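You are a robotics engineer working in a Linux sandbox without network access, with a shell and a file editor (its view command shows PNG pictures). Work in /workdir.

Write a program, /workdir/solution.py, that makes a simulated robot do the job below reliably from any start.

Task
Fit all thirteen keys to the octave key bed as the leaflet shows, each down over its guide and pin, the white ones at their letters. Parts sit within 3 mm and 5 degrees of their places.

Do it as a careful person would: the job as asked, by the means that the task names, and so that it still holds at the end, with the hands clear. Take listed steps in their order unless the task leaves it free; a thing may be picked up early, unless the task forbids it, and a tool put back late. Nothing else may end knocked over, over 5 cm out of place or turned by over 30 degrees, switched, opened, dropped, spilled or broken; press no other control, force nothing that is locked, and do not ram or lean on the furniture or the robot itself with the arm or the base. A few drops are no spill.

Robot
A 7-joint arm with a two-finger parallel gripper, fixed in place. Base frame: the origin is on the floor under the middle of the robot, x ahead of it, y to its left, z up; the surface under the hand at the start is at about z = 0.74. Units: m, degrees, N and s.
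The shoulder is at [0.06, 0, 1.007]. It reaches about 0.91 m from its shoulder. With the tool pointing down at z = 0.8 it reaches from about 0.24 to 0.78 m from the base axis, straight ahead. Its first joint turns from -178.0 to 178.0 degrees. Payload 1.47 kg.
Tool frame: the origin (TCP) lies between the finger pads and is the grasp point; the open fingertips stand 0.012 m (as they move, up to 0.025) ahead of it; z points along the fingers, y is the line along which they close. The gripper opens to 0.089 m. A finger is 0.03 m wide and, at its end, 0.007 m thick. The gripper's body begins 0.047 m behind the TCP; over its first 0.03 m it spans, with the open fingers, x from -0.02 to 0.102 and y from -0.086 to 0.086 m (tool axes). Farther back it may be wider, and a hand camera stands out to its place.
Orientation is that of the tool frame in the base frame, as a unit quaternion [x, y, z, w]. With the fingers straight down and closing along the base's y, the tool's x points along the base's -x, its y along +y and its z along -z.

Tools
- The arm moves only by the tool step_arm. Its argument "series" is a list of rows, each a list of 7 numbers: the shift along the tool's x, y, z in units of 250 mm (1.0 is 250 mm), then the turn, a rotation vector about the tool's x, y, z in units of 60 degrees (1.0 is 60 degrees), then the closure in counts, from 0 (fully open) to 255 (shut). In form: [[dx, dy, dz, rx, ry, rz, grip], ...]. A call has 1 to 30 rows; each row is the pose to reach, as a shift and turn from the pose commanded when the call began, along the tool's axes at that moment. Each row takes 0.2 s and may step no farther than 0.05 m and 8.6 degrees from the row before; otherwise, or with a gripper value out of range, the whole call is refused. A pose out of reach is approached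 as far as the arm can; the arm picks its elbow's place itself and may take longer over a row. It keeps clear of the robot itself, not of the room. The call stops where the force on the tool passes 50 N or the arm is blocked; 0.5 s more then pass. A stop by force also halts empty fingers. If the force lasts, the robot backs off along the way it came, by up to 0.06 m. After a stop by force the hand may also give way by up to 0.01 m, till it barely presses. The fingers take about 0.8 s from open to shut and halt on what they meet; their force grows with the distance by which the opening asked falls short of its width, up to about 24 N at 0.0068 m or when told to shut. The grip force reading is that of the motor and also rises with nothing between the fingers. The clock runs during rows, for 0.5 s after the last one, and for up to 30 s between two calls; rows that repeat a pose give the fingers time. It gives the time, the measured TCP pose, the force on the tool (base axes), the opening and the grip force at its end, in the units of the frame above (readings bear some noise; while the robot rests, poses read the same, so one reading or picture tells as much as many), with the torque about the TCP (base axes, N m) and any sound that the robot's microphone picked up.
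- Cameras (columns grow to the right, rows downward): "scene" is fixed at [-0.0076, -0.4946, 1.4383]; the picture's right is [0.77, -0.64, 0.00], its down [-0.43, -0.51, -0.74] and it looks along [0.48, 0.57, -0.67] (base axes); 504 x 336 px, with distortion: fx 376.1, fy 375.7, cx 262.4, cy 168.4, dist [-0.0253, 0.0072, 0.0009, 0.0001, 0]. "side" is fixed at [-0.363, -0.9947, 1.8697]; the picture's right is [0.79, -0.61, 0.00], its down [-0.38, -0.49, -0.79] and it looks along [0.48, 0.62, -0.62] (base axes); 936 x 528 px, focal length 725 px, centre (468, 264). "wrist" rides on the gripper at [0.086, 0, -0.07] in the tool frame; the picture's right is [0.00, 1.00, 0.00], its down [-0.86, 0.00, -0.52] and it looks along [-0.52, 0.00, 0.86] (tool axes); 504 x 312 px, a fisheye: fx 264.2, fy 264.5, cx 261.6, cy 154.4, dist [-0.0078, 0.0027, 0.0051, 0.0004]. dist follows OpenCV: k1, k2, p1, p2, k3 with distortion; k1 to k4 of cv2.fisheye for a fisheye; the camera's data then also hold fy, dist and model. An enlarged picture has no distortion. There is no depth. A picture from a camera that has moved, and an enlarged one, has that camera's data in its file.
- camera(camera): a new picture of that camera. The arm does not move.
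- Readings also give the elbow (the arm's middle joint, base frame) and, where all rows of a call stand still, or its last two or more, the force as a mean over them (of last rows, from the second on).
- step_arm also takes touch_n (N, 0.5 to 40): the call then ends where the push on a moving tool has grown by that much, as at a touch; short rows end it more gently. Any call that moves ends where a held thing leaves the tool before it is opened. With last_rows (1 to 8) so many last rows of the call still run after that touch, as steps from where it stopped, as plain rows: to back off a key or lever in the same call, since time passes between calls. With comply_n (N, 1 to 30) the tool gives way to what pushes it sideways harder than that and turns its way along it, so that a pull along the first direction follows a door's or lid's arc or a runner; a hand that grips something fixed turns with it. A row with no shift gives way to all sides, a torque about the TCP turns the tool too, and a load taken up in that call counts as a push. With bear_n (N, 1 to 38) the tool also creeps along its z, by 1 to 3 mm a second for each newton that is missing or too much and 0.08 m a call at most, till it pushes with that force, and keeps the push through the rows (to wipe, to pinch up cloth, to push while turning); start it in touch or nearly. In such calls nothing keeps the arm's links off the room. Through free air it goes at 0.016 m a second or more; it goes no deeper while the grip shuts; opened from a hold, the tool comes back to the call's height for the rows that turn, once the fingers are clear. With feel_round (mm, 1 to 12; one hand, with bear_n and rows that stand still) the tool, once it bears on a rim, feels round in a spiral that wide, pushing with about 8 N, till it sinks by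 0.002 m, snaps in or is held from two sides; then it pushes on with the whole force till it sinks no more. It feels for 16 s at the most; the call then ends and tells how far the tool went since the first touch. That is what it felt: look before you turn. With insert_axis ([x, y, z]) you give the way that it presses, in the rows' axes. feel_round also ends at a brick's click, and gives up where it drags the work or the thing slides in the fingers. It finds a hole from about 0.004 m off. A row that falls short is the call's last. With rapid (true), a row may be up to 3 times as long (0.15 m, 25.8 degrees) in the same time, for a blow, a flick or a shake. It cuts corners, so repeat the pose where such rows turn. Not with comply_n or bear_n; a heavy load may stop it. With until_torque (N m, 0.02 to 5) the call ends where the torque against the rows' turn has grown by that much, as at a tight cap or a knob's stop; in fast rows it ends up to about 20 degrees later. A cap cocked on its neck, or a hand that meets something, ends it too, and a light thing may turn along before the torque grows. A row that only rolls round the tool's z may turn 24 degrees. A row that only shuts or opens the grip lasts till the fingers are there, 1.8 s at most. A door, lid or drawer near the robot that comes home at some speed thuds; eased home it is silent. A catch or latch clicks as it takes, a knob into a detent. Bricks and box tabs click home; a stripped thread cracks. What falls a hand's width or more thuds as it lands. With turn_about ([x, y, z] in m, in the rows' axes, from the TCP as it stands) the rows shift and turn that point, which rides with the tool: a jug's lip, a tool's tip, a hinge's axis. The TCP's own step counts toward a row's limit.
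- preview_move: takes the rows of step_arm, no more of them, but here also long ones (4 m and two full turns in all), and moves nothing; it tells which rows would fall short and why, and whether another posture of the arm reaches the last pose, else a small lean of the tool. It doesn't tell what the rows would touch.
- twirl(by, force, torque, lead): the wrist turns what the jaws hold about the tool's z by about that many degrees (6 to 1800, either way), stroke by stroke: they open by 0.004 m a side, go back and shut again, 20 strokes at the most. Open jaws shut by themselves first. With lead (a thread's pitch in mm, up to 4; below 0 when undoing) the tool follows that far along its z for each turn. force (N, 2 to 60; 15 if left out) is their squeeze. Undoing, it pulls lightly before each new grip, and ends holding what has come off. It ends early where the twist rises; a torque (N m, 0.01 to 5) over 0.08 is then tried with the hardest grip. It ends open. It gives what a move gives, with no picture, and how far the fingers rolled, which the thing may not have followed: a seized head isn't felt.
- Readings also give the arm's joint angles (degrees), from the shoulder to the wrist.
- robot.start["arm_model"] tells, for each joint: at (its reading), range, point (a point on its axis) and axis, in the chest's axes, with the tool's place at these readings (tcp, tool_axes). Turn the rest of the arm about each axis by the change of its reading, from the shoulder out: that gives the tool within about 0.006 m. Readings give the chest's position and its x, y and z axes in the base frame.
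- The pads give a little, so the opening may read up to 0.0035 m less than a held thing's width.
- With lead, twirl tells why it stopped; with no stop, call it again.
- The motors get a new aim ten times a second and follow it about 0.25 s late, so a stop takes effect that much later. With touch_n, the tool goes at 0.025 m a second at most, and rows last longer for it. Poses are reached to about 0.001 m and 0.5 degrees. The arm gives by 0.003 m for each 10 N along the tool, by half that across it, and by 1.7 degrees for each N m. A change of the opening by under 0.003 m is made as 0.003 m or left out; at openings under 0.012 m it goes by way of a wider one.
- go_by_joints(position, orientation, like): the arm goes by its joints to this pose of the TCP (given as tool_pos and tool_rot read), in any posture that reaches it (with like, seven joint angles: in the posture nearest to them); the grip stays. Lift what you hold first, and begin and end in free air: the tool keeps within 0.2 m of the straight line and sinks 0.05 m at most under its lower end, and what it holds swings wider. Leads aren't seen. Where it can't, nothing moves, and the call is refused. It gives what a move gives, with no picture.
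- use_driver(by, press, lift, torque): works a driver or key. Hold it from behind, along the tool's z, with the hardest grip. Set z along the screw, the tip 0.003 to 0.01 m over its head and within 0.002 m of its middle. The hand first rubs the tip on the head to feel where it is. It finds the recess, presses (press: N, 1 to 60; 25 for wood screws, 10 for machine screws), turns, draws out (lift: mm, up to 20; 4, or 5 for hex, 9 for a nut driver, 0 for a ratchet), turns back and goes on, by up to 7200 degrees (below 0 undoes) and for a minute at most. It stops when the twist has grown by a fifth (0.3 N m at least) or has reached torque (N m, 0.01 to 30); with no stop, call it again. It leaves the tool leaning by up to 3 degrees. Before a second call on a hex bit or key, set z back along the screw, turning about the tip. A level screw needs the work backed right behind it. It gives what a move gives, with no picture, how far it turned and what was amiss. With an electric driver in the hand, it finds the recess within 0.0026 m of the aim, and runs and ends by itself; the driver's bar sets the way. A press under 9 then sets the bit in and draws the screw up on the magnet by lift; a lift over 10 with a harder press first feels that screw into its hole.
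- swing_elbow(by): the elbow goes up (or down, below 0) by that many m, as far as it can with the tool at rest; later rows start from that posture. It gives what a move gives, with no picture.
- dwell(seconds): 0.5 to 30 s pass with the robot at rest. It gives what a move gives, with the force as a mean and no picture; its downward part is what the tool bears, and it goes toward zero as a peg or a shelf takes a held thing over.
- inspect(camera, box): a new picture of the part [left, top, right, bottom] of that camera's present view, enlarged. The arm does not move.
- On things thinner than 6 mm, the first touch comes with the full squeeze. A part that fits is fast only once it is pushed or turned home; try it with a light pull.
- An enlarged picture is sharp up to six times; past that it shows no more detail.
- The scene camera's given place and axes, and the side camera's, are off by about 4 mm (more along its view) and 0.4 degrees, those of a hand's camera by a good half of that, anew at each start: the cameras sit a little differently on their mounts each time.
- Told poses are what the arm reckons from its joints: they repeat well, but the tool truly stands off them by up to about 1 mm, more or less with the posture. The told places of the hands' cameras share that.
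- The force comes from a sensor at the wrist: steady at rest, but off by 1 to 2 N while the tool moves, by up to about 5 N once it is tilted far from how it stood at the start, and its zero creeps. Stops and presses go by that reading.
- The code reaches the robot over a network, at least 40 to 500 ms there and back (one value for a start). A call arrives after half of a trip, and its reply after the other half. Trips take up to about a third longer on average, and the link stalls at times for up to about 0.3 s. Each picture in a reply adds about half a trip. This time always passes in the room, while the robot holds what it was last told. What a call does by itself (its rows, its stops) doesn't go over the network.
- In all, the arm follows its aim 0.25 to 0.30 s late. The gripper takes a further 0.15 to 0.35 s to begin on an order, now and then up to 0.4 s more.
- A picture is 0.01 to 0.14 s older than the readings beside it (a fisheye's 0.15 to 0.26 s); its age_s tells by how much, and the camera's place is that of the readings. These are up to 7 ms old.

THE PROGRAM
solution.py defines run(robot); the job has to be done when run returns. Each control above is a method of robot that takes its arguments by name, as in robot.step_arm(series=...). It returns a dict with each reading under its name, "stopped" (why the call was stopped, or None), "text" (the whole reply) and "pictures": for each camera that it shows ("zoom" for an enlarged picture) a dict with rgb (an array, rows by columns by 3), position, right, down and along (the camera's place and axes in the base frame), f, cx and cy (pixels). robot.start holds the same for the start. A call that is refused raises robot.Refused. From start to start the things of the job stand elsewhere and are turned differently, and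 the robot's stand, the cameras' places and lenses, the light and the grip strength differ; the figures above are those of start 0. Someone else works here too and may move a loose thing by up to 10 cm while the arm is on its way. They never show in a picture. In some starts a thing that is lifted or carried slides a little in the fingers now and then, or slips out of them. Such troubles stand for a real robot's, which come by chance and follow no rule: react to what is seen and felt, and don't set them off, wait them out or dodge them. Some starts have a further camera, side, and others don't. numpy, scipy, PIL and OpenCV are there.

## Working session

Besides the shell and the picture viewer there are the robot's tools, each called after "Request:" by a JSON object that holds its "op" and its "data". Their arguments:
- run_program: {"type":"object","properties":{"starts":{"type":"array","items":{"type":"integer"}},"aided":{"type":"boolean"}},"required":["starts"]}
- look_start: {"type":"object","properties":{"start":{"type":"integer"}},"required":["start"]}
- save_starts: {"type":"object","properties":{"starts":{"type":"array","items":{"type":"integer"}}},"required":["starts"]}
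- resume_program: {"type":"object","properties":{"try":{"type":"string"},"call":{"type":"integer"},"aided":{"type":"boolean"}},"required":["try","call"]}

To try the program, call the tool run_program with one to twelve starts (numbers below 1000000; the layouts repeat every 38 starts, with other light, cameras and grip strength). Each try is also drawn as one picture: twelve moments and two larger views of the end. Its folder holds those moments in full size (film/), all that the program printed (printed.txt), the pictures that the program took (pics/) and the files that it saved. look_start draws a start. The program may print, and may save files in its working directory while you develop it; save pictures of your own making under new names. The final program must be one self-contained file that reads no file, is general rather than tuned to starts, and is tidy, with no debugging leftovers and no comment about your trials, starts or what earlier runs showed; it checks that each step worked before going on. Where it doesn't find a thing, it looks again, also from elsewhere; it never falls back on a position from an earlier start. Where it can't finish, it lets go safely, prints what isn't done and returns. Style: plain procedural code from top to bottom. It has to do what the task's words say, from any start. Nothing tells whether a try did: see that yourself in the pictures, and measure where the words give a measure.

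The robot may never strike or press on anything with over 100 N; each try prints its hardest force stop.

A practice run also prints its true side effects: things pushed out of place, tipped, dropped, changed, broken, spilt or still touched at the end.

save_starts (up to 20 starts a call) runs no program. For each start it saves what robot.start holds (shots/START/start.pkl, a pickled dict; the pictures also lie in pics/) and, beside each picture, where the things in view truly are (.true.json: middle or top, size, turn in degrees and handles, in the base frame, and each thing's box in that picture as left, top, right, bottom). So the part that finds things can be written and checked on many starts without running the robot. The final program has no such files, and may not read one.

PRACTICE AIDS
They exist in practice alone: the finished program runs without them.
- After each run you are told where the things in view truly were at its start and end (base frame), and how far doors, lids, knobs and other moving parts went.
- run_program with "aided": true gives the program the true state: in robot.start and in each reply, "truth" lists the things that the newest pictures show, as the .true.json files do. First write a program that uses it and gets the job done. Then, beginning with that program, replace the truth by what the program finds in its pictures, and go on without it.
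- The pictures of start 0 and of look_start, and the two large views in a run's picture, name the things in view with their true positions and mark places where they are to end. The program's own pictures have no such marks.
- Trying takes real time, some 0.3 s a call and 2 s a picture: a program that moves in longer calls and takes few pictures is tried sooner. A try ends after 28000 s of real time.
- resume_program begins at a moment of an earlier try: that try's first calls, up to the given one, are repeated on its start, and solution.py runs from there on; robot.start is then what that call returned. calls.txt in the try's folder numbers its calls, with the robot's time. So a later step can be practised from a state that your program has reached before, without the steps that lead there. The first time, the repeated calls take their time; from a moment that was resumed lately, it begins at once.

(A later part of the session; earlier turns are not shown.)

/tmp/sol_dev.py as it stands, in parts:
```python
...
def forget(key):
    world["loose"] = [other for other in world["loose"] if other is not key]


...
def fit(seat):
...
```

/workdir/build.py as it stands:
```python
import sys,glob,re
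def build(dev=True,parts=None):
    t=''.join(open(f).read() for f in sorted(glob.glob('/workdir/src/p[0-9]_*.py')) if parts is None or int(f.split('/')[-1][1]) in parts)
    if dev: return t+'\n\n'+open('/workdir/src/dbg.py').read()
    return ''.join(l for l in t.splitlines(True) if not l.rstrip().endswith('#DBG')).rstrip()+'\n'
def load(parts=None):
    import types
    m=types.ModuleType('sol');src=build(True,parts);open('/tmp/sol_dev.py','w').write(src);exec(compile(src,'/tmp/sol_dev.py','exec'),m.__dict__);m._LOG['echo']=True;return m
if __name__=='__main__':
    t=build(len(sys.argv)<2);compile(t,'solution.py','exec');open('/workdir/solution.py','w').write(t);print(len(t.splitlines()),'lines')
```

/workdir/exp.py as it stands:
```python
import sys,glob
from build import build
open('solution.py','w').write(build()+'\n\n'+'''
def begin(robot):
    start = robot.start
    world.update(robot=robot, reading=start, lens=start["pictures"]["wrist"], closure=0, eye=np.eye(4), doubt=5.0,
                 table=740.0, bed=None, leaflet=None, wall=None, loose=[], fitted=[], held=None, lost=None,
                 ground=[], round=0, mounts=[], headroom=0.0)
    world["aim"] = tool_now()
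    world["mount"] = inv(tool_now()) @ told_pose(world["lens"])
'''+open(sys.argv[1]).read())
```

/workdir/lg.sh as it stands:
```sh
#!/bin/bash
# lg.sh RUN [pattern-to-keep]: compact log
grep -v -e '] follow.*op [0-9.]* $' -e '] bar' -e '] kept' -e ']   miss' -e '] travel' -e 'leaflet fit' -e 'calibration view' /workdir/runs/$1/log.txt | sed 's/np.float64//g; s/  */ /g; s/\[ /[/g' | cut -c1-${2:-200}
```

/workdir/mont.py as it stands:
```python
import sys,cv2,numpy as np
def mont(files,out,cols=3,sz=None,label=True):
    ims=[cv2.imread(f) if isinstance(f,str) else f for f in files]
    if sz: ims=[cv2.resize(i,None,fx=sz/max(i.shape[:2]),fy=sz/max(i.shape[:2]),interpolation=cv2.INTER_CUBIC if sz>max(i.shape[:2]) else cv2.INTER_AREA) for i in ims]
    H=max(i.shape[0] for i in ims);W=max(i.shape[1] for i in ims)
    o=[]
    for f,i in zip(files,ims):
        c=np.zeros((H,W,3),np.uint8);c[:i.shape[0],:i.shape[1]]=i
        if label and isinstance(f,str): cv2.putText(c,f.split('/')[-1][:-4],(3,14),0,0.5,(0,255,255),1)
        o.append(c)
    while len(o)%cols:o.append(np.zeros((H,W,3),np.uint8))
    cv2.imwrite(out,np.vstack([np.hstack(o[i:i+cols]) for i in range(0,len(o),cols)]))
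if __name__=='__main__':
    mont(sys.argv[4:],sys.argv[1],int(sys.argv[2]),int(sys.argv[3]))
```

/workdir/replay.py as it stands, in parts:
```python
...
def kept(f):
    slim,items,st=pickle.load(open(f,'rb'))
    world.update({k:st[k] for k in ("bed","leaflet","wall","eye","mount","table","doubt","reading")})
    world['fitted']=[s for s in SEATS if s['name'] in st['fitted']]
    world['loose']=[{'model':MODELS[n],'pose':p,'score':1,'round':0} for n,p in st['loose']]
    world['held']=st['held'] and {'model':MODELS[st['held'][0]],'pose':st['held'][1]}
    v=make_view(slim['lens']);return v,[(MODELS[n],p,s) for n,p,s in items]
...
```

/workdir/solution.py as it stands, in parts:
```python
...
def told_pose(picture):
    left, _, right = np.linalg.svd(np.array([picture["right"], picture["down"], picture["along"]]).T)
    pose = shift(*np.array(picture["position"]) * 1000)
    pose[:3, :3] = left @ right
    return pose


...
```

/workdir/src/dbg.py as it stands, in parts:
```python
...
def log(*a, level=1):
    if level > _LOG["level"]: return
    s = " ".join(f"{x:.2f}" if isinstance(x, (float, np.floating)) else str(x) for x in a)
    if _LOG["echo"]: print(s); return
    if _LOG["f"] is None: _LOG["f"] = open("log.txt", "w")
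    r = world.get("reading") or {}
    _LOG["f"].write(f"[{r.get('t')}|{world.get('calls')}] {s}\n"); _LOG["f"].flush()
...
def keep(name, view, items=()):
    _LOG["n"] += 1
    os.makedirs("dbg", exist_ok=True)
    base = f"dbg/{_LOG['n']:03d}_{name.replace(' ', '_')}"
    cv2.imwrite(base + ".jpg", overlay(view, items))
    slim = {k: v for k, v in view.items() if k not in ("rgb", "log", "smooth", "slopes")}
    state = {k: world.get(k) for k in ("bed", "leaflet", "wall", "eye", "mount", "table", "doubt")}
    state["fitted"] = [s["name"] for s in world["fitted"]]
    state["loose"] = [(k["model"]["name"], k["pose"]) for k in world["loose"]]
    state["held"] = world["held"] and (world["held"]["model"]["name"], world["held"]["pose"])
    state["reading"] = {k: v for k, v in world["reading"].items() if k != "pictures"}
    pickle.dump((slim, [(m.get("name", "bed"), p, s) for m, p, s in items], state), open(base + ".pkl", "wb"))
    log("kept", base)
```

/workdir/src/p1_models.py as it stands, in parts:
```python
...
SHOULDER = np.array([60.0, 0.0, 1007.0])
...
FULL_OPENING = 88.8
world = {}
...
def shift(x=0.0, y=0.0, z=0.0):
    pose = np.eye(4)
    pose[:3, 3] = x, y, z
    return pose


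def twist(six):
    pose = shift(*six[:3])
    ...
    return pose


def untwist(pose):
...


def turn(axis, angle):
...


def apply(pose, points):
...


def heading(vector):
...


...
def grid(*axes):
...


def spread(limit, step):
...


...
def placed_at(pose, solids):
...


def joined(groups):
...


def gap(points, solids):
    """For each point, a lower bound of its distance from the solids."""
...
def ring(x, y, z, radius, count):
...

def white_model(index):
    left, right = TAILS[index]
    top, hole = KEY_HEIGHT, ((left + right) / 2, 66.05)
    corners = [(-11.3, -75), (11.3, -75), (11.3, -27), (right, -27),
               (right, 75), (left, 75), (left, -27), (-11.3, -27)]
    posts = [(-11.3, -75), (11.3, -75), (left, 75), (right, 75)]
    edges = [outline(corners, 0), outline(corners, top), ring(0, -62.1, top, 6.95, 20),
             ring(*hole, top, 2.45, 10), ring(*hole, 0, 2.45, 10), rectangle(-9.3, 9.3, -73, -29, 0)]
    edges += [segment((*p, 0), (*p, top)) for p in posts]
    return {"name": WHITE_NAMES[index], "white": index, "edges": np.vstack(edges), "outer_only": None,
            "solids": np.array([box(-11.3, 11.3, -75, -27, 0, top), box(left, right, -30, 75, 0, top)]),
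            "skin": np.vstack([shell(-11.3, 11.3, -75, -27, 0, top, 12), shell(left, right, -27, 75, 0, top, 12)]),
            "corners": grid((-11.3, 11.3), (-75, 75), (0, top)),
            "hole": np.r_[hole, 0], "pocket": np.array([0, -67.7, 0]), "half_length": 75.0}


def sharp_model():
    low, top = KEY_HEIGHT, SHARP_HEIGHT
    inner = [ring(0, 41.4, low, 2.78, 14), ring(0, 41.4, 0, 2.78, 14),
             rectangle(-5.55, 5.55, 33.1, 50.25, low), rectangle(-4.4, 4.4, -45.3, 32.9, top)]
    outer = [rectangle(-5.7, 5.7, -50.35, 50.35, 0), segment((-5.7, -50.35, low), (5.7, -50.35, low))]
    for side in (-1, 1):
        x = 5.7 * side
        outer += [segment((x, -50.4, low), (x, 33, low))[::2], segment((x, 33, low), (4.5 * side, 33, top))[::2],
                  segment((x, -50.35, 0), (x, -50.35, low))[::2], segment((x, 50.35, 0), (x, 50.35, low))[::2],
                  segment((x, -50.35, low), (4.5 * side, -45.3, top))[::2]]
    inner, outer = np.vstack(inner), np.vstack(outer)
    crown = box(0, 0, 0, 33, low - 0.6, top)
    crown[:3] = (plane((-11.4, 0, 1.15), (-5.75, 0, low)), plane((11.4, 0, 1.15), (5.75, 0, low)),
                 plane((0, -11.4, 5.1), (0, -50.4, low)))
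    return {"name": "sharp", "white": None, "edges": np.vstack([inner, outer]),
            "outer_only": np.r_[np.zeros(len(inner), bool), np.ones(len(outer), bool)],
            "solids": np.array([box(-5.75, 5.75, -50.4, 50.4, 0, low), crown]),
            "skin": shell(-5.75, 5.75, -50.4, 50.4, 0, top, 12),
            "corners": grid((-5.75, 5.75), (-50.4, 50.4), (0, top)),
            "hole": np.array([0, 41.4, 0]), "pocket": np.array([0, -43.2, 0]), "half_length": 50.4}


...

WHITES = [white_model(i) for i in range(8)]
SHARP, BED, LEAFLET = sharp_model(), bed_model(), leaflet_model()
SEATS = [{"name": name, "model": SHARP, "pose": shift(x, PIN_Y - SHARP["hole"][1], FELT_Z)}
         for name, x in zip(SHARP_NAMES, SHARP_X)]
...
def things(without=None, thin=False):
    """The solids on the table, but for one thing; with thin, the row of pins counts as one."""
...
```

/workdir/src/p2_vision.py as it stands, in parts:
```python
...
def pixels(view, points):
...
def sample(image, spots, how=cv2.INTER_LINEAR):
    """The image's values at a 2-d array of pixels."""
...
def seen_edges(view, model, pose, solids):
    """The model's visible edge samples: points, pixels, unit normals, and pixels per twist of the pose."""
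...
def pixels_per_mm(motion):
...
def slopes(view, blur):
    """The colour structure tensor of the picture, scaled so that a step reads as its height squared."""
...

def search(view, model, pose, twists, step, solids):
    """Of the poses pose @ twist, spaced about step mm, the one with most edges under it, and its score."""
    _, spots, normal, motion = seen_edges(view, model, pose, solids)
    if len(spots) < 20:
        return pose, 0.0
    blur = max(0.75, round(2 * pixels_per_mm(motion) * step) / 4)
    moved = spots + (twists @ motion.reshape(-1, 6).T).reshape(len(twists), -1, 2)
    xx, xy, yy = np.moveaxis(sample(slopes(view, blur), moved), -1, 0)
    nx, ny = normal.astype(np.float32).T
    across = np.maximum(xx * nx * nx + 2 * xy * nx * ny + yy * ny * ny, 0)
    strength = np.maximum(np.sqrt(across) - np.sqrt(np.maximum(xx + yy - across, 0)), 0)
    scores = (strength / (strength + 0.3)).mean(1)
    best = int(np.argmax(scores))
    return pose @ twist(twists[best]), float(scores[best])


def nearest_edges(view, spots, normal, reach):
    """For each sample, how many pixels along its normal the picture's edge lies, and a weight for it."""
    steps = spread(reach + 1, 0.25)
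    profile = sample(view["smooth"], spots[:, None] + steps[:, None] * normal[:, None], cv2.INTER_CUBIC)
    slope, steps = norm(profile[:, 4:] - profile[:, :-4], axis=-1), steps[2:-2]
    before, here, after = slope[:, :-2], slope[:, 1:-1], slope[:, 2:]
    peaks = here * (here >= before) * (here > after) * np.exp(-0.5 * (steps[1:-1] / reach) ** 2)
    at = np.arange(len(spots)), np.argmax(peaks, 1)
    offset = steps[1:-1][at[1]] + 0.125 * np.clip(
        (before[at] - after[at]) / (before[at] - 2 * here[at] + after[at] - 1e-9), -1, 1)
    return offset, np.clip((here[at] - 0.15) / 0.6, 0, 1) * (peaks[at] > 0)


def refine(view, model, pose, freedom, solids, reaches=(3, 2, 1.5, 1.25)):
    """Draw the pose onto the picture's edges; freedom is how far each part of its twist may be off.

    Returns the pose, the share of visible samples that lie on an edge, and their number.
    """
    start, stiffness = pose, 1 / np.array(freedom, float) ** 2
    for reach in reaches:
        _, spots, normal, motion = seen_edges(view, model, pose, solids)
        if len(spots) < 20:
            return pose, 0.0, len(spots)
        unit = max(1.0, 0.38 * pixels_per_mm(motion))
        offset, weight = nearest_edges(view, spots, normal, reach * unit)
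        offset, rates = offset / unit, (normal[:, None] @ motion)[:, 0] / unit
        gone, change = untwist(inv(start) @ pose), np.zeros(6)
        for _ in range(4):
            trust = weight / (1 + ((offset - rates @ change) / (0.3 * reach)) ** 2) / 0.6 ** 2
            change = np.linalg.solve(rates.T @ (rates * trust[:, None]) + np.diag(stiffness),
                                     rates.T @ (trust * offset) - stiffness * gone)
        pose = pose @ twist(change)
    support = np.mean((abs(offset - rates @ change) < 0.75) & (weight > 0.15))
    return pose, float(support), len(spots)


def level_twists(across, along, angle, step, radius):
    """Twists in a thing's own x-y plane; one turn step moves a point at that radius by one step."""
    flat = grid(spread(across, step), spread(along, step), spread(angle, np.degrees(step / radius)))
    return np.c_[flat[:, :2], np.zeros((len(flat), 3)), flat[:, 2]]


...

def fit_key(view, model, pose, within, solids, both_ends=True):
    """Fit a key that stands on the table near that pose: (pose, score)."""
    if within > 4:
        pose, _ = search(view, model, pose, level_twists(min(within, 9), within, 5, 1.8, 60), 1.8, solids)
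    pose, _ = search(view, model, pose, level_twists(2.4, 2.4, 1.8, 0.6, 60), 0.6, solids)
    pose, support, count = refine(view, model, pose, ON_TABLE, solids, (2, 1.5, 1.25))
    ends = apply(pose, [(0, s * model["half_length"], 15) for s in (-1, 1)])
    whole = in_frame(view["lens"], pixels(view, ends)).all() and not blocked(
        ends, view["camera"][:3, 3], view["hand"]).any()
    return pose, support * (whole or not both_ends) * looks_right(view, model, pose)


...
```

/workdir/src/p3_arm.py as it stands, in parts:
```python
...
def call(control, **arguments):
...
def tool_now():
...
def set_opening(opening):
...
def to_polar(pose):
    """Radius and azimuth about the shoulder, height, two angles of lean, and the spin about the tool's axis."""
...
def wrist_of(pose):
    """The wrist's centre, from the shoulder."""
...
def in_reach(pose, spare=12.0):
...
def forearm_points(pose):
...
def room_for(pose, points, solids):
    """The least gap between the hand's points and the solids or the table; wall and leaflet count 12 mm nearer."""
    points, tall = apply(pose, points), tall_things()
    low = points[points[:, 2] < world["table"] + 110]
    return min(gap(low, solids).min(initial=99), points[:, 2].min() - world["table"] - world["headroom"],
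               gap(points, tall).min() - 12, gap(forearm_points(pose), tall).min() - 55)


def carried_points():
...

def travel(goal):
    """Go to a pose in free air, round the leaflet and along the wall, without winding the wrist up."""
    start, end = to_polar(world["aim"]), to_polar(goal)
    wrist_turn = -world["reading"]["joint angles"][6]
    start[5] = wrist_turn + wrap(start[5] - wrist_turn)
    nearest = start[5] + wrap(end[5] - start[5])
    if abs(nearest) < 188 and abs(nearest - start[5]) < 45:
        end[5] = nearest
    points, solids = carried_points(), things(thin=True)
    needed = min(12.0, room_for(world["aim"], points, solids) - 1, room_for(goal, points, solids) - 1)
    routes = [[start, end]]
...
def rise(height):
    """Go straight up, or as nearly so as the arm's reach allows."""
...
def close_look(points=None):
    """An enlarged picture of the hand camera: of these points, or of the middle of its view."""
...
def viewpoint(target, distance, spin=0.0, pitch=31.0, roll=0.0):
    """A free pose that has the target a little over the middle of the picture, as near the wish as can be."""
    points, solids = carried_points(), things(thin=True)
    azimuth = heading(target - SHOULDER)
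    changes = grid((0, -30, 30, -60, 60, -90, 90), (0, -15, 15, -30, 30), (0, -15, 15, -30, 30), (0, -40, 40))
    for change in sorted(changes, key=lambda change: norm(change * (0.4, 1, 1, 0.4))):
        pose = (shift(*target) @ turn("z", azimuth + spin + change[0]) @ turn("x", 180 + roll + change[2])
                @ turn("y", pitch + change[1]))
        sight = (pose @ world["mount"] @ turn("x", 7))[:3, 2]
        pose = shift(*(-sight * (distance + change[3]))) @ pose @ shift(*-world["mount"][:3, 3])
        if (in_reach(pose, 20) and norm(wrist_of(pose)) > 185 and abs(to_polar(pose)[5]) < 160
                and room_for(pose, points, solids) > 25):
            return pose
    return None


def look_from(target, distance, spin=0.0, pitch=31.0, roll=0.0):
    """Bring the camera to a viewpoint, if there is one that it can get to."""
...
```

```bash
cd /workdir; mkdir -p tmp/v1; cp src/p*.py tmp/v1/; python3 - <<'E'
# ---- models
s=open('src/p1_models.py').read()
s=s.replace('''    posts = [(-11.3, -75), (11.3, -75), (left, 75), (right, 75)]
''','''    posts = [(-11.3, -75), (11.3, -75), (left, 75), (right, 75)]
    posts += [(x, -27) for x, tail in ((-11.3, left), (11.3, right)) if x != tail]
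''')
s=s.replace('''            "hole": np.r_[hole, 0], "pocket": np.array([0, -67.7, 0]), "half_length": 75.0}''',
'''            "rails": grid(sorted({-11.3, left, right, 11.3}), (0, top)), "rim": ring(*hole, top, 2.45, 40),
            "hole": np.r_[hole, 0], "pocket": np.array([0, -67.7, 0]), "half_length": 75.0}''')
s=s.replace('''            "hole": np.array([0, 41.4, 0]), "pocket"''','''            "rails": np.vstack([grid((-5.7, 5.7), (0, low)), grid((-4.4, 4.4), (top,))]),
            "rim": ring(0, 41.4, low, 2.78, 40),
            "hole": np.array([0, 41.4, 0]), "pocket"''')
s=s.replace('''WHITES = [white_model''','''def in_frame_of(frame, model):
    """The same key, described in a frame that is turned against its own."""
    edges = np.c_[model["edges"][:, :3] @ frame[:3, :3], model["edges"][:, 3:] @ frame[:3, :3]]
    return model | {"edges": edges, "solids": placed_at(inv(frame), model["solids"])}


WHITES = [white_model''')
open('src/p1_models.py','w').write(s)

# ---- vision
s=open('src/p2_vision.py').read()
a=s.index('def search('); b=s.index('def nearest_edges')
s=s[:a]+'''def edge_strength(view, spots, normal, blur):
    """From 0 to 1, how plainly the picture has an edge with that normal at each of a 2-d array of pixels."""
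    xx, xy, yy = np.moveaxis(sample(slopes(view, blur), spots), -1, 0)
    nx, ny = np.moveaxis(normal.astype(np.float32), -1, 0)
    across = np.maximum(xx * nx * nx + 2 * xy * nx * ny + yy * ny * ny, 0)
    strength = np.maximum(np.sqrt(across) - np.sqrt(np.maximum(xx + yy - across, 0)), 0)
    return strength / (strength + 0.3)


def as_list(views):
    return views if isinstance(views, list) else [views]


def search(views, model, pose, twists, step, solids):
    """Of the poses pose @ twist, spaced about step mm, the one with most edges under it, and its score."""
    total, count = np.zeros(len(twists)), 0
    for view in as_list(views):
        _, spots, normal, motion = seen_edges(view, model, pose, solids)
        if len(spots) >= 20:
            moved = spots + (twists @ motion.reshape(-1, 6).T).reshape(len(twists), -1, 2)
            blur = max(0.75, round(2 * pixels_per_mm(motion) * step) / 4)
            total, count = total + edge_strength(view, moved, normal, blur).sum(1), count + len(spots)
    best = int(np.argmax(total))
    return (pose @ twist(twists[best]), total[best] / count) if count else (pose, 0.0)


'''+s[b:]
a=s.index('def refine('); b=s.index('def level_twists')
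s=s[:a]+'''def edge_misses(view, model, pose, solids, reach):
    """Rows of how far each visible sample lies from an edge, its weight, and its shift per twist of the pose."""
    _, spots, normal, motion = seen_edges(view, model, pose, solids)
    if len(spots) < 20:
        return np.zeros((0, 8))
    unit = max(1.0, 0.38 * pixels_per_mm(motion))
    offset, weight = nearest_edges(view, spots, normal, reach * unit)
    return np.c_[offset / unit, weight, (normal[:, None] @ motion)[:, 0] / unit]


def refine(views, model, pose, freedom, solids, reaches=(3, 2, 1.5, 1.25)):
    """Draw the pose onto the pictures' edges; freedom is how far each part of its twist may be off.

    Returns the pose, the share of visible samples that lie on an edge, and their number.
    """
    start, stiffness = pose, 1 / np.array(freedom, float) ** 2
    for reach in reaches:
        rows = np.vstack([edge_misses(view, model, pose, solids, reach) for view in as_list(views)])
        if not len(rows):
            return pose, 0.0, 0
        offset, weight, rates = rows[:, 0], rows[:, 1], rows[:, 2:]
        gone, change = untwist(inv(start) @ pose), np.zeros(6)
        for _ in range(4):
            trust = weight / (1 + ((offset - rates @ change) / (0.3 * reach)) ** 2) / 0.6 ** 2
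            change = np.linalg.solve(rates.T @ (rates * trust[:, None]) + np.diag(stiffness),
                                     rates.T @ (trust * offset) - stiffness * gone)
        pose = pose @ twist(change)
    support = np.mean((abs(offset - rates @ change) < 0.75) & (weight > 0.15))
    return pose, float(support), len(rows)


'''+s[b:]
s=s.replace('''def fit_key(view''','''def hole_seen(view, model, pose):
    """The share of the rim of the key's pin hole that the picture bears out; a half where it is hidden."""
    rim = model | {"edges": model["rim"], "outer_only": None}
    _, support, count = refine(view, rim, pose, (0.3, 0.5, 0.01, 0.01, 0.01, 0.01), joined([]), (1.5, 1.25))
    return support if count else 0.5


def fit_key(view''')
s+='''

# ---------------------------------------------------------------- finding a key that has fallen

def straight_edges(view):
    """The long straight edges of an enlarged picture, each as the rays from the camera to its two ends."""
    lens, ends = view["lens"], np.zeros((0, 2, 2))
    for channel in (0, 2):
        image = np.uint8(np.clip(88 * (view["log"][..., channel] - 2.7), 0, 255))
        lines = cv2.createLineSegmentDetector(cv2.LSD_REFINE_STD, 0.6, 0.7, 1.5).detect(image)[0]
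        if lines is not None:
            ends = np.concatenate([ends, lines.reshape(-1, 2, 2)])
    ends = ends[norm(ends[:, 0] - ends[:, 1], axis=1) > lens["f"] / 17]
    flat = (ends - (lens["cx"], lens["cy"])) / lens["f"]
    return np.concatenate([flat, np.ones((len(flat), 2, 1))], -1) @ view["camera"][:3, :3].T


def cut_rays(view, rays, other_view, other_rays):
    """Where the rays of each edge meet the plane through each edge of another picture, and that plane's normal."""
    eye, normals = view["camera"][:3, 3], np.cross(other_rays[:, 0], other_rays[:, 1])
    normals /= norm(normals, axis=1, keepdims=True)
    depth = (normals @ (other_view["camera"][:3, 3] - eye))[:, None] / (
        np.einsum("aek,bk->abe", rays, normals) + 1e-9)
    return eye + depth[..., None] * rays[:, None], normals


def lines_in_the_air(views, solids):
    """Straight edges that the pictures agree on and that belong to no known thing, the plainest first."""
    lines = [np.zeros((0, 2, 3))]
    for first, second in itertools.combinations([(view, straight_edges(view)) for view in views], 2):
        (ends, normals), (other_ends, other_normals) = cut_rays(*first, *second), cut_rays(*second, *first)
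        way = ends[:, :, 1] - ends[:, :, 0]
        shares = np.einsum("abek,abk->abe", other_ends.swapaxes(0, 1) - ends[:, :, :1], way) / (
            (way * way).sum(-1, keepdims=True) + 1e-9)
        shares = np.clip(np.sort(shares), 0, 1)
        ends = ends[:, :, :1] + shares[..., None] * way[:, :, None]
        length, heights = norm(ends[:, :, 1] - ends[:, :, 0], axis=-1), ends[..., 2] - world["table"]
        lines.append(ends[(abs(other_normals @ normals.T) < 0.975) & (length > 18) & (length < 155)
                          & (heights.min(-1) > 6) & (heights.max(-1) < 125) & (np.ptp(heights, axis=-1) < 0.8 * length)])
    lines = np.concatenate(lines)
    if not len(lines):
        return []
    points = lines[:, :1] + np.linspace(0.05, 0.95, 12)[:, None] * (lines[:, 1:] - lines[:, :1])
    gaps = gap(points.reshape(-1, 3), solids).reshape(len(lines), -1)
    strengths = []
    for view in views:
        spots = pixels(view, points)
        normal = (spots[:, -1:] - spots[:, :1])[..., ::-1] * (-1, 1)
        strengths.append(edge_strength(view, spots, normal / (norm(normal, axis=-1, keepdims=True) + 1e-9), 1.0).mean(1))
    scores = np.sort(strengths, 0)[:-1].mean(0) ** 2 * norm(lines[:, 1] - lines[:, 0], axis=1) ** 0.5
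    scores *= (gaps.min(1) > -1.5) & (np.median(gaps, 1) > 1.5)
    chosen = []
    while scores.max() > 0.15 and len(chosen) < 8:
        start, end = lines[np.argmax(scores)]
        chosen.append((start, end))
        log("line", scores.max(), start, end, level=3)  #DBG
        scores[norm(np.cross(lines - start, (end - start) / norm(end - start)), axis=-1).max(1) < 4] = 0
    return chosen


def lies_free(model, pose, solids, give):
    skin = apply(pose, model["skin"])
    return min(gap(skin, solids).min(), skin[:, 2].min() - world["table"]) > -give


def poses_along(views, model, start, end, solids):
    """Scored poses of a key, at every roll and either way round, that have one of their long edges on this line."""
    way = end - start
    line = (shift(*(start + end) / 2) @ turn("z", heading(way) - 90)
            @ turn("x", np.degrees(np.arcsin(way[2] / norm(way)))))
    middle = model["corners"].mean(0)
    twists = np.array([(-x, y, middle[2] - z, 0, 0, 0) for x, z in model["rails"] for y in spread(12, 2)])
    for flip, roll, along in itertools.product((0, 180), range(0, 360, 15),
                                               spread(model["half_length"] - norm(way) / 2, 24)):
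        pose = line @ turn("z", flip) @ turn("y", roll) @ shift(*(0, along, 0) - middle)
        pose, score = search(views, model, pose, twists, 1.5, joined([]))
        if lies_free(model, pose, solids, 6):
            yield score, pose


def find_fallen(views, model, hunches=()):
    """The pose of a key that may lie in any way and on anything, or None."""
    solids, middle = things(), shift(*model["corners"].mean(0))
    guesses, fits = list(hunches), []
    for start, end in lines_in_the_air(views, solids):
        scored = sorted(poses_along(views, model, start, end, solids), key=lambda guess: -guess[0])
        guesses += [pose for _, pose in scored[:4]]

    def settle(pose):
        for twists in (grid(spread(2, 1), spread(8, 1), spread(2, 1), (0,), spread(9, 3), (0,)),
                       grid(spread(2, 1), (0,), spread(2, 1), spread(3, 1), (0,), spread(3, 1))):
            pose, _ = search(views, model, pose, twists, 1.0, solids)
        pose, support, count = refine(views, model, pose, (4, 4, 4, 3, 8, 3), solids, (3, 3, 2, 1.5, 1.25))
        fits.append((support * min(1.0, count / 55 / len(views)) * lies_free(model, pose, solids, 3), pose))

    for pose in guesses:
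        settle(pose)
    if fits:
        best = max(fits, key=lambda fit: fit[0])[1]
        for flip, roll in itertools.product((0, 180), (0, 90, 180, 270)):
            settle(best @ middle @ turn("z", flip) @ turn("y", roll) @ inv(middle))
    log("fallen", len(guesses), sorted([round(fit[0], 2) for fit in fits])[::-1][:12], "turned", [round(fit[0], 2) for fit in fits[-8:]])  #DBG
    score, pose = max(fits, key=lambda fit: fit[0], default=(0, None))
    return pose if score > 0.55 else None
'''
open('src/p2_vision.py','w').write(s)

# ---- arm
s=open('src/p3_arm.py').read()
s=s.replace('low = points[points[:, 2] < world["table"] + 110]','low = points[points[:, 2] < world["table"] + 175]')
s=s.replace('''def travel(goal):
    """Go to a pose in free air, round the leaflet and along the wall, without winding the wrist up."""
''','''def raise_elbow():
    """Bring the elbow back over the arm when it has wandered out to a side."""
    joints = world["reading"]["joint angles"]
    if abs(joints[2]) > 40 and joints[1] < 10 and abs(joints[6]) < 150:
        call("swing_elbow", by=0.2)
        log("elbow", joints, world["reading"]["joint angles"], untwist(inv(world["aim"]) @ tool_now()))  #DBG


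def travel(goal):
    """Go to a pose in free air, round the leaflet and along the wall, without winding the wrist up."""
    raise_elbow()
''')
s=s.replace('''        if (in_reach(pose, 20) and norm(wrist_of(pose)) > 185 and abs(to_polar(pose)[5]) < 160
                and room_for(pose, points, solids) > 25):''','''        wrist, elbow = forearm_points(pose)[[0, -1], :2] - SHOULDER[:2]
        if (in_reach(pose, 20) and elbow @ wrist / norm(wrist) > -175 and norm(wrist) > 150
                and abs(to_polar(pose)[5]) < 160 and room_for(pose, points, solids) > 25):''')
open('src/p3_arm.py','w').write(s)

s=open('src/dbg.py').read()
s=s.replace('''    state["fitted"]''','''    state["ground"] = world["ground"]
    state["fitted"]''')
s+='''
def restore(path):
    _, _, st = pickle.load(open(path, "rb"))
    models = {x["name"]: x for x in WHITES + [SHARP]}
    world.update({k: st[k] for k in ("bed", "leaflet", "wall", "eye", "mount", "table", "doubt")})
    world["mounts"] = [untwist(st["mount"])] * 30
    world["fitted"] = [s for s in SEATS if s["name"] in st["fitted"]]
    world["loose"] = [{"model": models[n], "pose": p, "score": .9, "round": 0} for n, p in st["loose"]]
    world["ground"] = st.get("ground") or [k["pose"][:2, 3] for k in world["loose"]]
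    world["round"] = 1
'''
open('src/dbg.py','w').write(s)
E
cat > /tmp/e1.py <<'E'
def run(robot):
    begin(robot)
    r = "014_start4" if abs(robot.start["t"] - 410.1) < 3 else "014_start8"
    import glob
    f = {"014_start4": "F4", "014_start8": "F8"}[r]
    restore(f)
    key = [k for k in world["loose"] if k["model"] is WHITES[2]][0]
    forget(key)
    place = tool_now()[:3, 3].copy(); place[2] = world["table"] + 20
    set_opening(FULL_OPENING)
    rise(60)
    views = []
    for spin, pitch, roll in ((0, 50, 0), (0, 25, 28), (0, 0, 0), (0, 25, -28)):
        if look_from(place, 330, spin, pitch, roll):
            views.append(close_look())
    pose = find_fallen(views, WHITES[2])
    log("found", pose is not None and untwist(pose))
    for v in views: keep("fallen", v, [(WHITES[2], pose, things())] if pose is not None else [])
E
f4=$(grep kept runs/014_start4/log.txt | awk -F'[|\\]]' '$2<216' | tail -1 | awk '{print $3}'); f8=$(grep kept runs/014_start8/log.txt | awk -F'[|\\]]' '$2<223' | tail -1 | awk '{print $3}'); echo $f4 $f8; sed -i "s#F4#/workdir/runs/014_start4/$f4.pkl#; s#F8#/workdir/runs/014_start8/$f8.pkl#" /tmp/e1.py; python3 exp.py /tmp/e1.py; sed -n '216,217p' runs/014_start4/calls.txt | cut -c1-150; sed -n '223p' runs/014_start8/calls.txt | cut -c1-150
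```

```text
dbg/051_confirm dbg/054_confirm
216 410.1 s step_arm
217 412.7 s step_arm
223 428.9 s step_arm
```

Request:
{"op": "resume_program", "data": {"try": "014_start4", "call": 216}}

```text
start 4: the program crashed; ended at 410 s after 0 calls; force stops 0; side effects: none; picture: runs/015_start4/film.png
truly, at the start (base frame, m): octave key bed middle [0.415, 0.412, 0.762], turned -51.0 degrees; low c note key middle [0.351, 0.134, 0.75], turned -136.0 degrees; d note key middle [0.237, 0.289, 0.75], turned 58.0 degrees; e note key middle [0.541, 0.292, 0.75], turned -61.0 degrees; f note key middle [0.549, 0.107, 0.75], turned -14.0 degrees; g note key middle [0.288, 0.504, 0.75], turned -44.0 degrees; a note key middle [0.65, 0.269, 0.75], turned -45.0 degrees; b note key middle [0.083, 0.486, 0.75], turned -42.0 degrees; high c note key middle [0.23, 0.657, 0.75], turned -12.0 degrees; sharp key middle [0.276, 0.546, 0.755], turned -42.0 degrees; sharp key middle [0.146, 0.416, 0.755], turned -71.0 degrees; sharp key middle [0.593, 0.264, 0.755], turned -46.0 degrees; sharp key middle [0.669, 0.216, 0.755], turned -29.0 degrees; sharp key middle [0.427, 0.189, 0.755], turned -46.0 degrees
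truly, at the end (base frame, m): octave key bed middle [0.415, 0.412, 0.762], turned -51.0 degrees; low c note key middle [0.352, 0.468, 0.77], turned -51.0 degrees; d note key middle [0.367, 0.449, 0.77], turned -51.0 degrees; e note key middle [0.505, 0.291, 0.749], turned 26.0 degrees; f note key middle [0.549, 0.107, 0.75], turned -14.0 degrees; g note key middle [0.288, 0.504, 0.75], turned -44.0 degrees; a note key middle [0.65, 0.269, 0.75], turned -45.0 degrees; b note key middle [0.083, 0.486, 0.75], turned -42.0 degrees; high c note key middle [0.23, 0.657, 0.75], turned -12.0 degrees; sharp key middle [0.395, 0.454, 0.775], turned -51.0 degrees; sharp key middle [0.377, 0.476, 0.775], turned -51.0 degrees; sharp key middle [0.455, 0.38, 0.775], turned -51.0 degrees; sharp key middle [0.421, 0.422, 0.775], turned -51.0 degrees; sharp key middle [0.438, 0.401, 0.775], turned -51.0 degrees; key module leaflet middle [0.553, 0.67, 0.873], turned -34.0 degrees
truly, parts that move: notebook cover turns from 0 (shut) to 178 (open) degrees: -0 at the start, -0 to -0 on the way, -0 at the end
Traceback (most recent call last):
  File "solution.py", line 1650, in run
    begin(robot)
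    ~~~~~^^^^^^^
  File "solution.py", line 1644, in begin
    world.update(robot=robot, reading=start, lens=start["pictures"]["wrist"], closure=0, eye=np.eye(4), doubt=5.0,
                                                  ~~~~~~~~~~~~~~~~~^^^^^^^^^
KeyError: 'wrist'
```

Request:
{"op": "resume_program", "data": {"try": "014_start8", "call": 223}}

```text
start 8: the program crashed; ended at 429 s after 0 calls; force stops 0; side effects: none; picture: runs/016_start8/film.png
truly, at the start (base frame, m): octave key bed middle [0.355, 0.482, 0.762], turned 130.0 degrees; low c note key middle [0.288, 0.28, 0.75], turned 72.0 degrees; d note key middle [0.096, 0.464, 0.75], turned -47.0 degrees; e note key middle [0.456, 0.352, 0.75], turned -44.0 degrees; f note key middle [0.48, 0.118, 0.75], turned 157.0 degrees; g note key middle [0.253, 0.632, 0.75], turned -44.0 degrees; a note key middle [0.606, 0.333, 0.75], turned -41.0 degrees; b note key middle [0.032, 0.61, 0.75], turned 111.0 degrees; high c note key middle [0.181, 0.728, 0.75], turned -48.0 degrees; sharp key middle [0.18, 0.638, 0.755], turned -32.0 degrees; sharp key middle [0.053, 0.484, 0.755], turned -42.0 degrees; sharp key middle [0.511, 0.326, 0.755], turned -71.0 degrees; sharp key middle [0.628, 0.25, 0.755], turned -69.0 degrees; sharp key middle [0.38, 0.209, 0.755], turned -27.0 degrees
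truly, at the end (base frame, m): octave key bed middle [0.355, 0.482, 0.762], turned 130.0 degrees; low c note key middle [0.419, 0.428, 0.77], turned 130.0 degrees; d note key middle [0.404, 0.446, 0.77], turned 130.0 degrees; e note key middle [0.397, 0.443, 0.801], turned 54.0 degrees; f note key middle [0.48, 0.118, 0.75], turned 157.0 degrees; g note key middle [0.253, 0.632, 0.75], turned -44.0 degrees; a note key middle [0.606, 0.333, 0.75], turned -41.0 degrees; b note key middle [0.032, 0.61, 0.75], turned 111.0 degrees; high c note key middle [0.181, 0.728, 0.75], turned -48.0 degrees; sharp key middle [0.314, 0.513, 0.775], turned 130.0 degrees; sharp key middle [0.331, 0.493, 0.775], turned 130.0 degrees; sharp key middle [0.376, 0.44, 0.775], turned 130.0 degrees; sharp key middle [0.348, 0.472, 0.775], turned 130.0 degrees; sharp key middle [0.394, 0.418, 0.775], turned 130.0 degrees; key module leaflet middle [0.588, 0.637, 0.873], turned -47.0 degrees
truly, parts that move: notebook cover turns from 0 (shut) to 178 (open) degrees: -0 at the start, -0 to -0 on the way, -0 at the end
Traceback (most recent call last):
  File "solution.py", line 1650, in run
    begin(robot)
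    ~~~~~^^^^^^^
  File "solution.py", line 1644, in begin
    world.update(robot=robot, reading=start, lens=start["pictures"]["wrist"], closure=0, eye=np.eye(4), doubt=5.0,
                                                  ~~~~~~~~~~~~~~~~~^^^^^^^^^
KeyError: 'wrist'
```

```bash
cd /workdir; cat > exp.py <<'E'
import sys,glob
from build import build
open('solution.py','w').write(build()+'\n\n'+'''
def begin(robot):
    start = robot.start
    lens = start["pictures"].get("wrist") or robot.camera(camera="wrist")["pictures"]["wrist"]
    world.update(robot=robot, reading=start, lens=lens, closure=0, eye=np.eye(4), doubt=5.0,
                 table=740.0, bed=None, leaflet=None, wall=None, loose=[], fitted=[], held=None, lost=None,
                 ground=[], round=0, mounts=[], headroom=0.0, avoid=[], odd=[])
    world["aim"] = tool_now()
    world["mount"] = inv(tool_now()) @ told_pose(world["lens"])
'''+open(sys.argv[1]).read())
E
python3 exp.py /tmp/e1.py
```

```text
(no output)
```

Request:
{"op": "resume_program", "data": {"try": "014_start8", "call": 223}}

```text
start 8: the program ran to its end; ended at 448 s after 11 calls; force stops 0; side effects: none; picture: runs/017_start8/film.png
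truly, at the start (base frame, m): octave key bed middle [0.355, 0.482, 0.762], turned 130.0 degrees; low c note key middle [0.288, 0.28, 0.75], turned 72.0 degrees; d note key middle [0.096, 0.464, 0.75], turned -47.0 degrees; e note key middle [0.456, 0.352, 0.75], turned -44.0 degrees; f note key middle [0.48, 0.118, 0.75], turned 157.0 degrees; g note key middle [0.253, 0.632, 0.75], turned -44.0 degrees; a note key middle [0.606, 0.333, 0.75], turned -41.0 degrees; b note key middle [0.032, 0.61, 0.75], turned 111.0 degrees; high c note key middle [0.181, 0.728, 0.75], turned -48.0 degrees; sharp key middle [0.18, 0.638, 0.755], turned -32.0 degrees; sharp key middle [0.053, 0.484, 0.755], turned -42.0 degrees; sharp key middle [0.511, 0.326, 0.755], turned -71.0 degrees; sharp key middle [0.628, 0.25, 0.755], turned -69.0 degrees; sharp key middle [0.38, 0.209, 0.755], turned -27.0 degrees
truly, at the end (base frame, m): octave key bed middle [0.355, 0.482, 0.762], turned 130.0 degrees; low c note key middle [0.419, 0.428, 0.77], turned 130.0 degrees; d note key middle [0.404, 0.446, 0.77], turned 130.0 degrees; e note key middle [0.397, 0.443, 0.801], turned 54.0 degrees; f note key middle [0.48, 0.118, 0.75], turned 157.0 degrees; g note key middle [0.253, 0.632, 0.75], turned -44.0 degrees; a note key middle [0.606, 0.333, 0.75], turned -41.0 degrees; b note key middle [0.032, 0.61, 0.75], turned 111.0 degrees; high c note key middle [0.181, 0.728, 0.75], turned -48.0 degrees; sharp key middle [0.314, 0.513, 0.775], turned 130.0 degrees; sharp key middle [0.331, 0.493, 0.775], turned 130.0 degrees; sharp key middle [0.376, 0.44, 0.775], turned 130.0 degrees; sharp key middle [0.348, 0.472, 0.775], turned 130.0 degrees; sharp key middle [0.394, 0.418, 0.775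], turned 130.0 degrees; key module leaflet middle [0.588, 0.637, 0.873], turned -47.0 degrees
```

```bash
cd /workdir; ./lg.sh 017_start8; python3 mont.py /tmp/a.jpg 2 700 runs/017_start8/dbg/*fallen.jpg
```

```text
[441.6|6] elbow [125.3, -30.9, -91.3, 124.9, 4.0, 37.2, -16.9] [136.2, -9.4, -107.0, 122.8, 36.6, 44.5, -39.7] [-0.16 0.03 -0.27 0.07 0.2 -0. ]
[443.8|7] TEXT {'out of reach, approached as far as the arm can': 'row 6 (row 6: joint 1 at its end (1 is at the shoulder); short by 0.026 m and 6.0 degrees)'}
[443.8|7] look_from the arm did not get where it was sent
[445.0|8] elbow [175.2, -58.1, -91.5, 80.9, -55.6, 88.1, 28.4] [175.2, -56.8, -92.9, 81.0, -54.1, 87.2, 27.7] [-0.17 -0.27 -0.49 0. -0.01 -0.1 ]
[447.8|10] fallen 32 [0.61, 0.6, 0.59, 0.59, 0.59, 0.58, 0.54, 0.53, 0.52, 0.5, 0.46, 0.46] turned [0.58, 0.37, 0.29, 0.42, 0.0, 0.0, 0.0, 0.38]
[447.8|10] found [396.7 442.63 787.27 -1.09 0.77 54.18]
```

View /tmp/a.jpg

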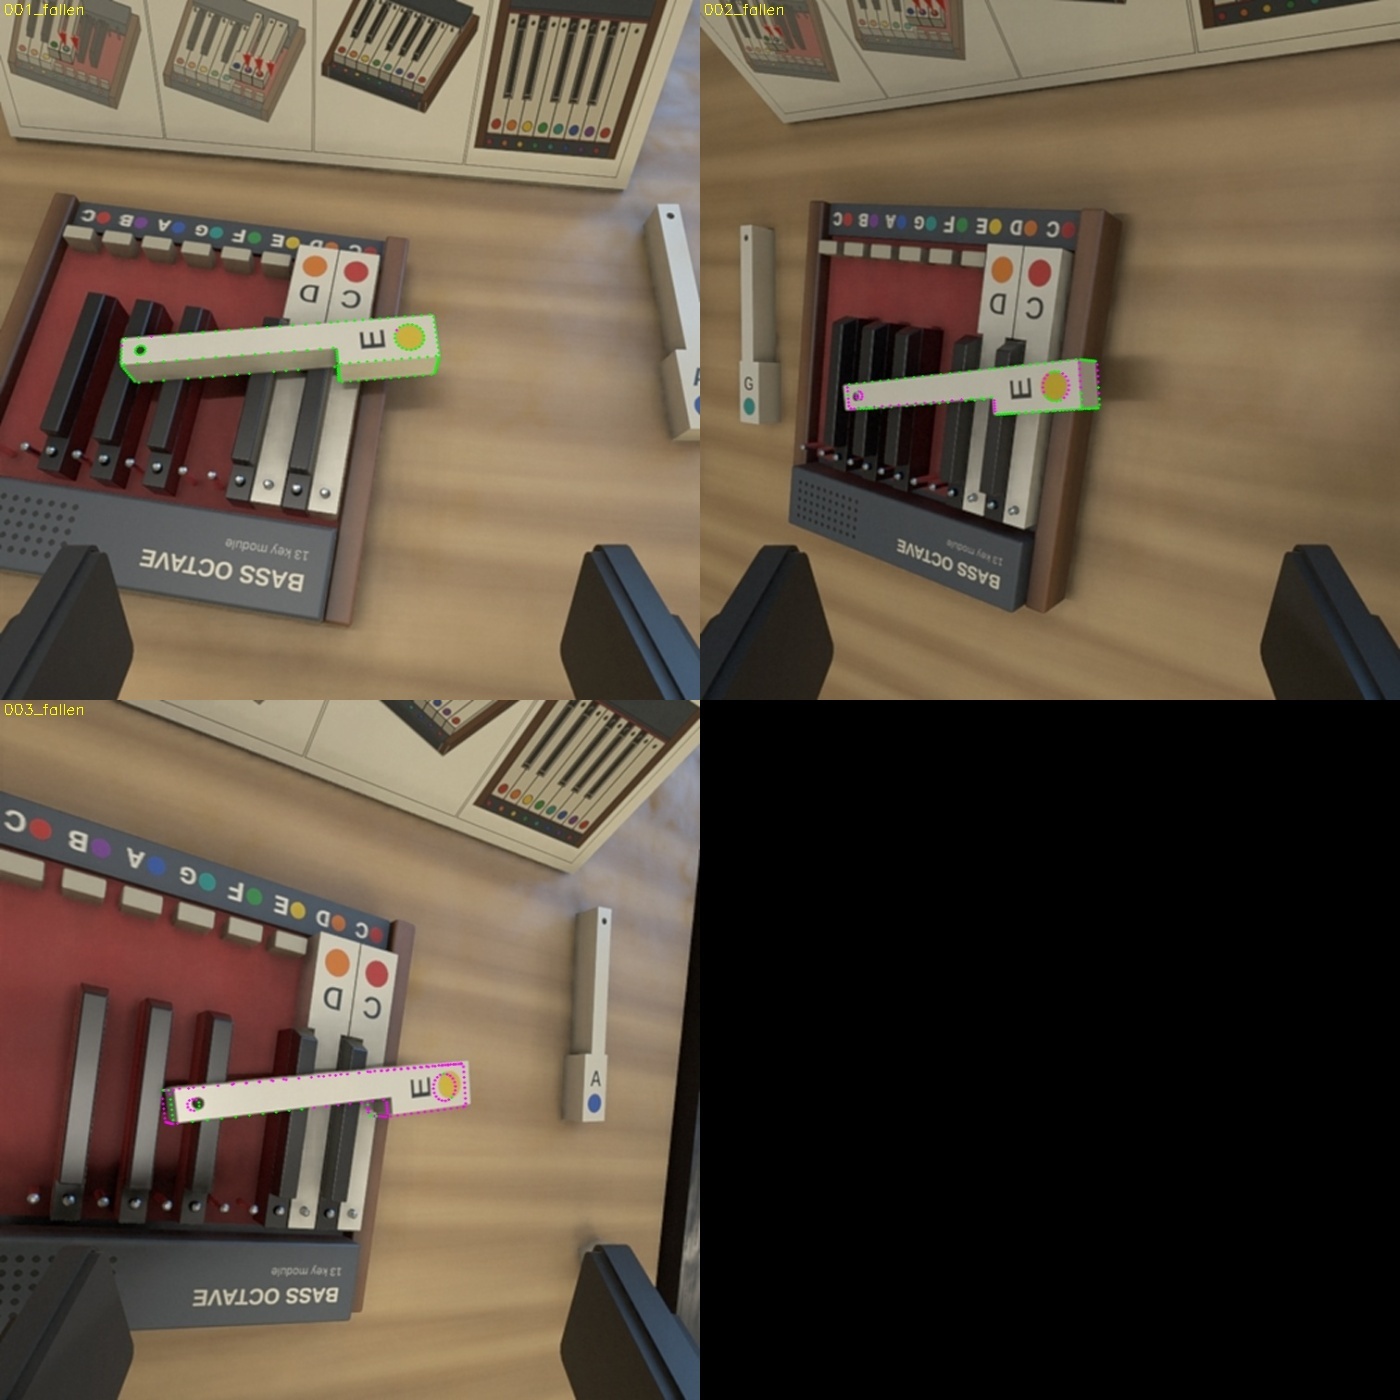

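```bash
cd /workdir; grep -E "travel|follow" runs/017_start8/log.txt | sed 's/  */ /g; s/miss \[[^]]*\]//; s/ F .*//' | cut -c1-120; python3 - <<'E'
s=open('src/p3_arm.py').read()
a=s.index('def raise_elbow'); b=s.index('def travel')
s=s[:a]+'''def tool_at(joints):
    arm = world["arm"]
    pose = np.eye(4)
    for angle, point, axis in zip(np.subtract(joints, arm["at"]), 1000 * np.array(arm["point"]), np.array(arm["axis"])):
        pose = pose @ shift(*point) @ twist(np.r_[0, 0, 0, angle * axis]) @ shift(*-point)
    tool = shift(*1000 * np.array(arm["tcp"]))
    tool[:3, :3] = np.transpose(arm["tool_axes"])
    return shift(z=SHOULDER[2]) @ pose @ tool


def mend_posture():
    """Bring the elbow back over the arm when it has wandered to a side, as far as the hand has room meanwhile."""
    joints, aim = np.array(world["reading"]["joint angles"]), world["aim"]
    if abs(joints[2]) < 25:
        return
    postures, here = [joints], tool_at(joints)
    for swivel in np.linspace(joints[2], 0, int(abs(joints[2]) / 6) + 2)[1:]:
        others = least_squares(lambda rest: untwist(inv(here) @ tool_at(np.insert(rest, 2, swivel))) * (1, 1, 1, 4, 4, 4),
                               np.delete(postures[-1], 2))
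        if others.cost < 1 and abs(others.x[-1]) < 165:
            postures.append(np.insert(others.x, 2, swivel))
    points, solids = carried_points(), things(thin=True)
    for posture in postures[:2:-1]:
        way = [aim @ inv(here) @ tool_at(joints + share * (posture - joints)) for share in (0.25, 0.5, 0.75)]
        if min(room_for(pose, points, solids) - 0.3 * norm((pose - aim)[:3, 3]) for pose in way) > 15:
            try:
                call("go_by_joints", position=list(aim[:3, 3] / 1000), like=list(posture),
                     orientation=list(Rotation.from_matrix(aim[:3, :3]).as_quat()))
                log("posture", joints, posture, world["reading"]["joint angles"], "dev", norm((way[1] - aim)[:3, 3]), untwist(inv(aim) @ tool_now()), world["reading"]["stopped"])  #DBG
                return
            except world["robot"].Refused as refusal:
                log("NOTE refused", refusal)  #DBG
                return


'''+s[b:]
s=s.replace('''    raise_elbow()
''','''    mend_posture()
''')
open('src/p3_arm.py','w').write(s)
s=open('exp.py').read()
s=s.replace('''    world["aim"]''','''    world["arm"] = start.get("arm_model") or pickle.load(open("/workdir/shots/0/start.pkl", "rb"))["arm_model"]
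    world["aim"]''')
open('exp.py','w').write(s)
s=open('src/p7_run.py').read()
s=s.replace('ground=[], round=0','arm=start["arm_model"], avoid=[], odd=[], ground=[], round=0')
open('src/p7_run.py','w').write(s)
E
cat > /tmp/x.py <<'E'
from replay import *
np.set_printoptions(precision=2,suppress=True,linewidth=200)
for s in (0,2,8):
  world['arm']=pickle.load(open(f'shots/{s}/start.pkl','rb'))['arm_model']
  for f in sorted(glob.glob('runs/017_start8/dbg/*.pkl')):
    v,_=kept(f); print(untwist(inv(tool_now())@tool_at(world['reading']['joint angles'])))
E
python3 - < /tmp/x.py
```

```text
[430.9|1] follow 4 {}  q [60.9, 21.8, -13.7, 96.5, 5.8, 62.7, -116.3]
[430.9|1] travel [423.48 49.41 944.17 -0.01 -50. -0.02] 2 22
[436.6|2] follow 24 {}  q [47.3, -21.2, 1.3, 170.3, -2.6, -18.9, 2.2]
[436.6|3] travel [527.21 37.55 961.27 30.92 -20.05 5.51] 2 7
[439.6|4] follow 9 {}  q [125.3, -30.9, -91.3, 124.9, 4.0, 37.2, -16.9]
[441.6|6] travel [618.44 49.4 989.02 -0. 0. -0.01] 2 6
[443.8|7] follow 8 {}  q [175.2, -58.1, -91.5, 80.9, -55.6, 88.1, 28.4]
[445.0|8] travel [527.25 61.25 961.15 -30.92 -20.04 -5.54] 2 7
[447.8|9] follow 9 {}  q [175.2, -26.8, -91.9, 119.0, -69.7, 70.8, 57.8]
[-0.08  0.03  0.14  0.02  0.07 -0.03]
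[-0.08  0.03  0.14  0.02  0.07 -0.03]
[-0.08  0.03  0.14  0.02  0.07 -0.03]
[ 0.22 -0.05  0.02  0.01  0.08 -0.03]
[ 0.22 -0.05  0.02  0.01  0.08 -0.03]
[ 0.22 -0.05  0.02  0.01  0.08 -0.03]
[ 0.21 -0.05  0.13  0.03  0.08 -0.02]
[ 0.21 -0.05  0.13  0.03  0.08 -0.02]
[ 0.21 -0.05  0.13  0.03  0.08 -0.02]
```

```bash
cd /workdir; cat > /tmp/x.py <<'E'
from replay import *
np.set_printoptions(precision=1,suppress=True,linewidth=200)
world['arm']=pickle.load(open(f'shots/0/start.pkl','rb'))['arm_model']
for q2,q4,q6 in ((-21,170,-19),(-20,150,20),(0,120,32),(10,135,30),(40,90,50),(60,40,40),(-60,150,70),(30,140,10)):
    p=tool_at([20,q2,0,q4,0,q6,0]); f=forearm_points(p); d=f[0]-f[-1]; d/=norm(d)
    w=f[0]-SHOULDER; side=np.cross((0,0,1),w); side/=norm(side)
    print(q2,q4,q6,'bend',np.degrees(np.arcsin(np.cross(d,p[:3,2])@side)).round(1),to_polar(p),wrist_of(p),f[-1]-SHOULDER)
E
python3 - < /tmp/x.py
```

```text
-21 170 -19 bend -6.4 [424.7  20.  945.2  -0.  -50.   -0. ] [175.5  63.9  38.6] [-51.9 -18.9 292.8]
-20 150 20 bend 32.7 [450.4  20.  963.7  -0.  -30.   -0. ] [245.4  89.4 132.5] [-47.5 -17.3 293.7]
0 120 32 bend 44.7 [ 570.7   20.  1013.6   -0.   -28.    -0. ] [364.3 132.7 188.9] [ 49.5  18.  293.3]
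10 135 30 bend 42.7 [459.6  20.  811.1  -0.   -5.   -0. ] [340.5 124.   43.4] [ 96.7  35.2 279.7]
40 90 50 bend 62.7 [616.6  20.  790.2   0.    0.   -0. ] [508. 185.  30.] [214.9  78.3 191. ]
60 40 40 bend 52.6 [847.5  20.  984.6   0.  -40.   -0. ] [592.6 215.8 117.9] [263.1  95.8 102.1]
-60 150 70 bend 82.7 [ 270.7   20.  1070.5   -0.   -20.    -0. ] [107.9  39.3 269.5] [-213.8  -77.9  192.4]
30 140 10 bend 22.7 [403.6  20.  663.9  -0.    0.   -0. ] [307.9 112.1 -96.3] [180.8  65.8 227.6]
```

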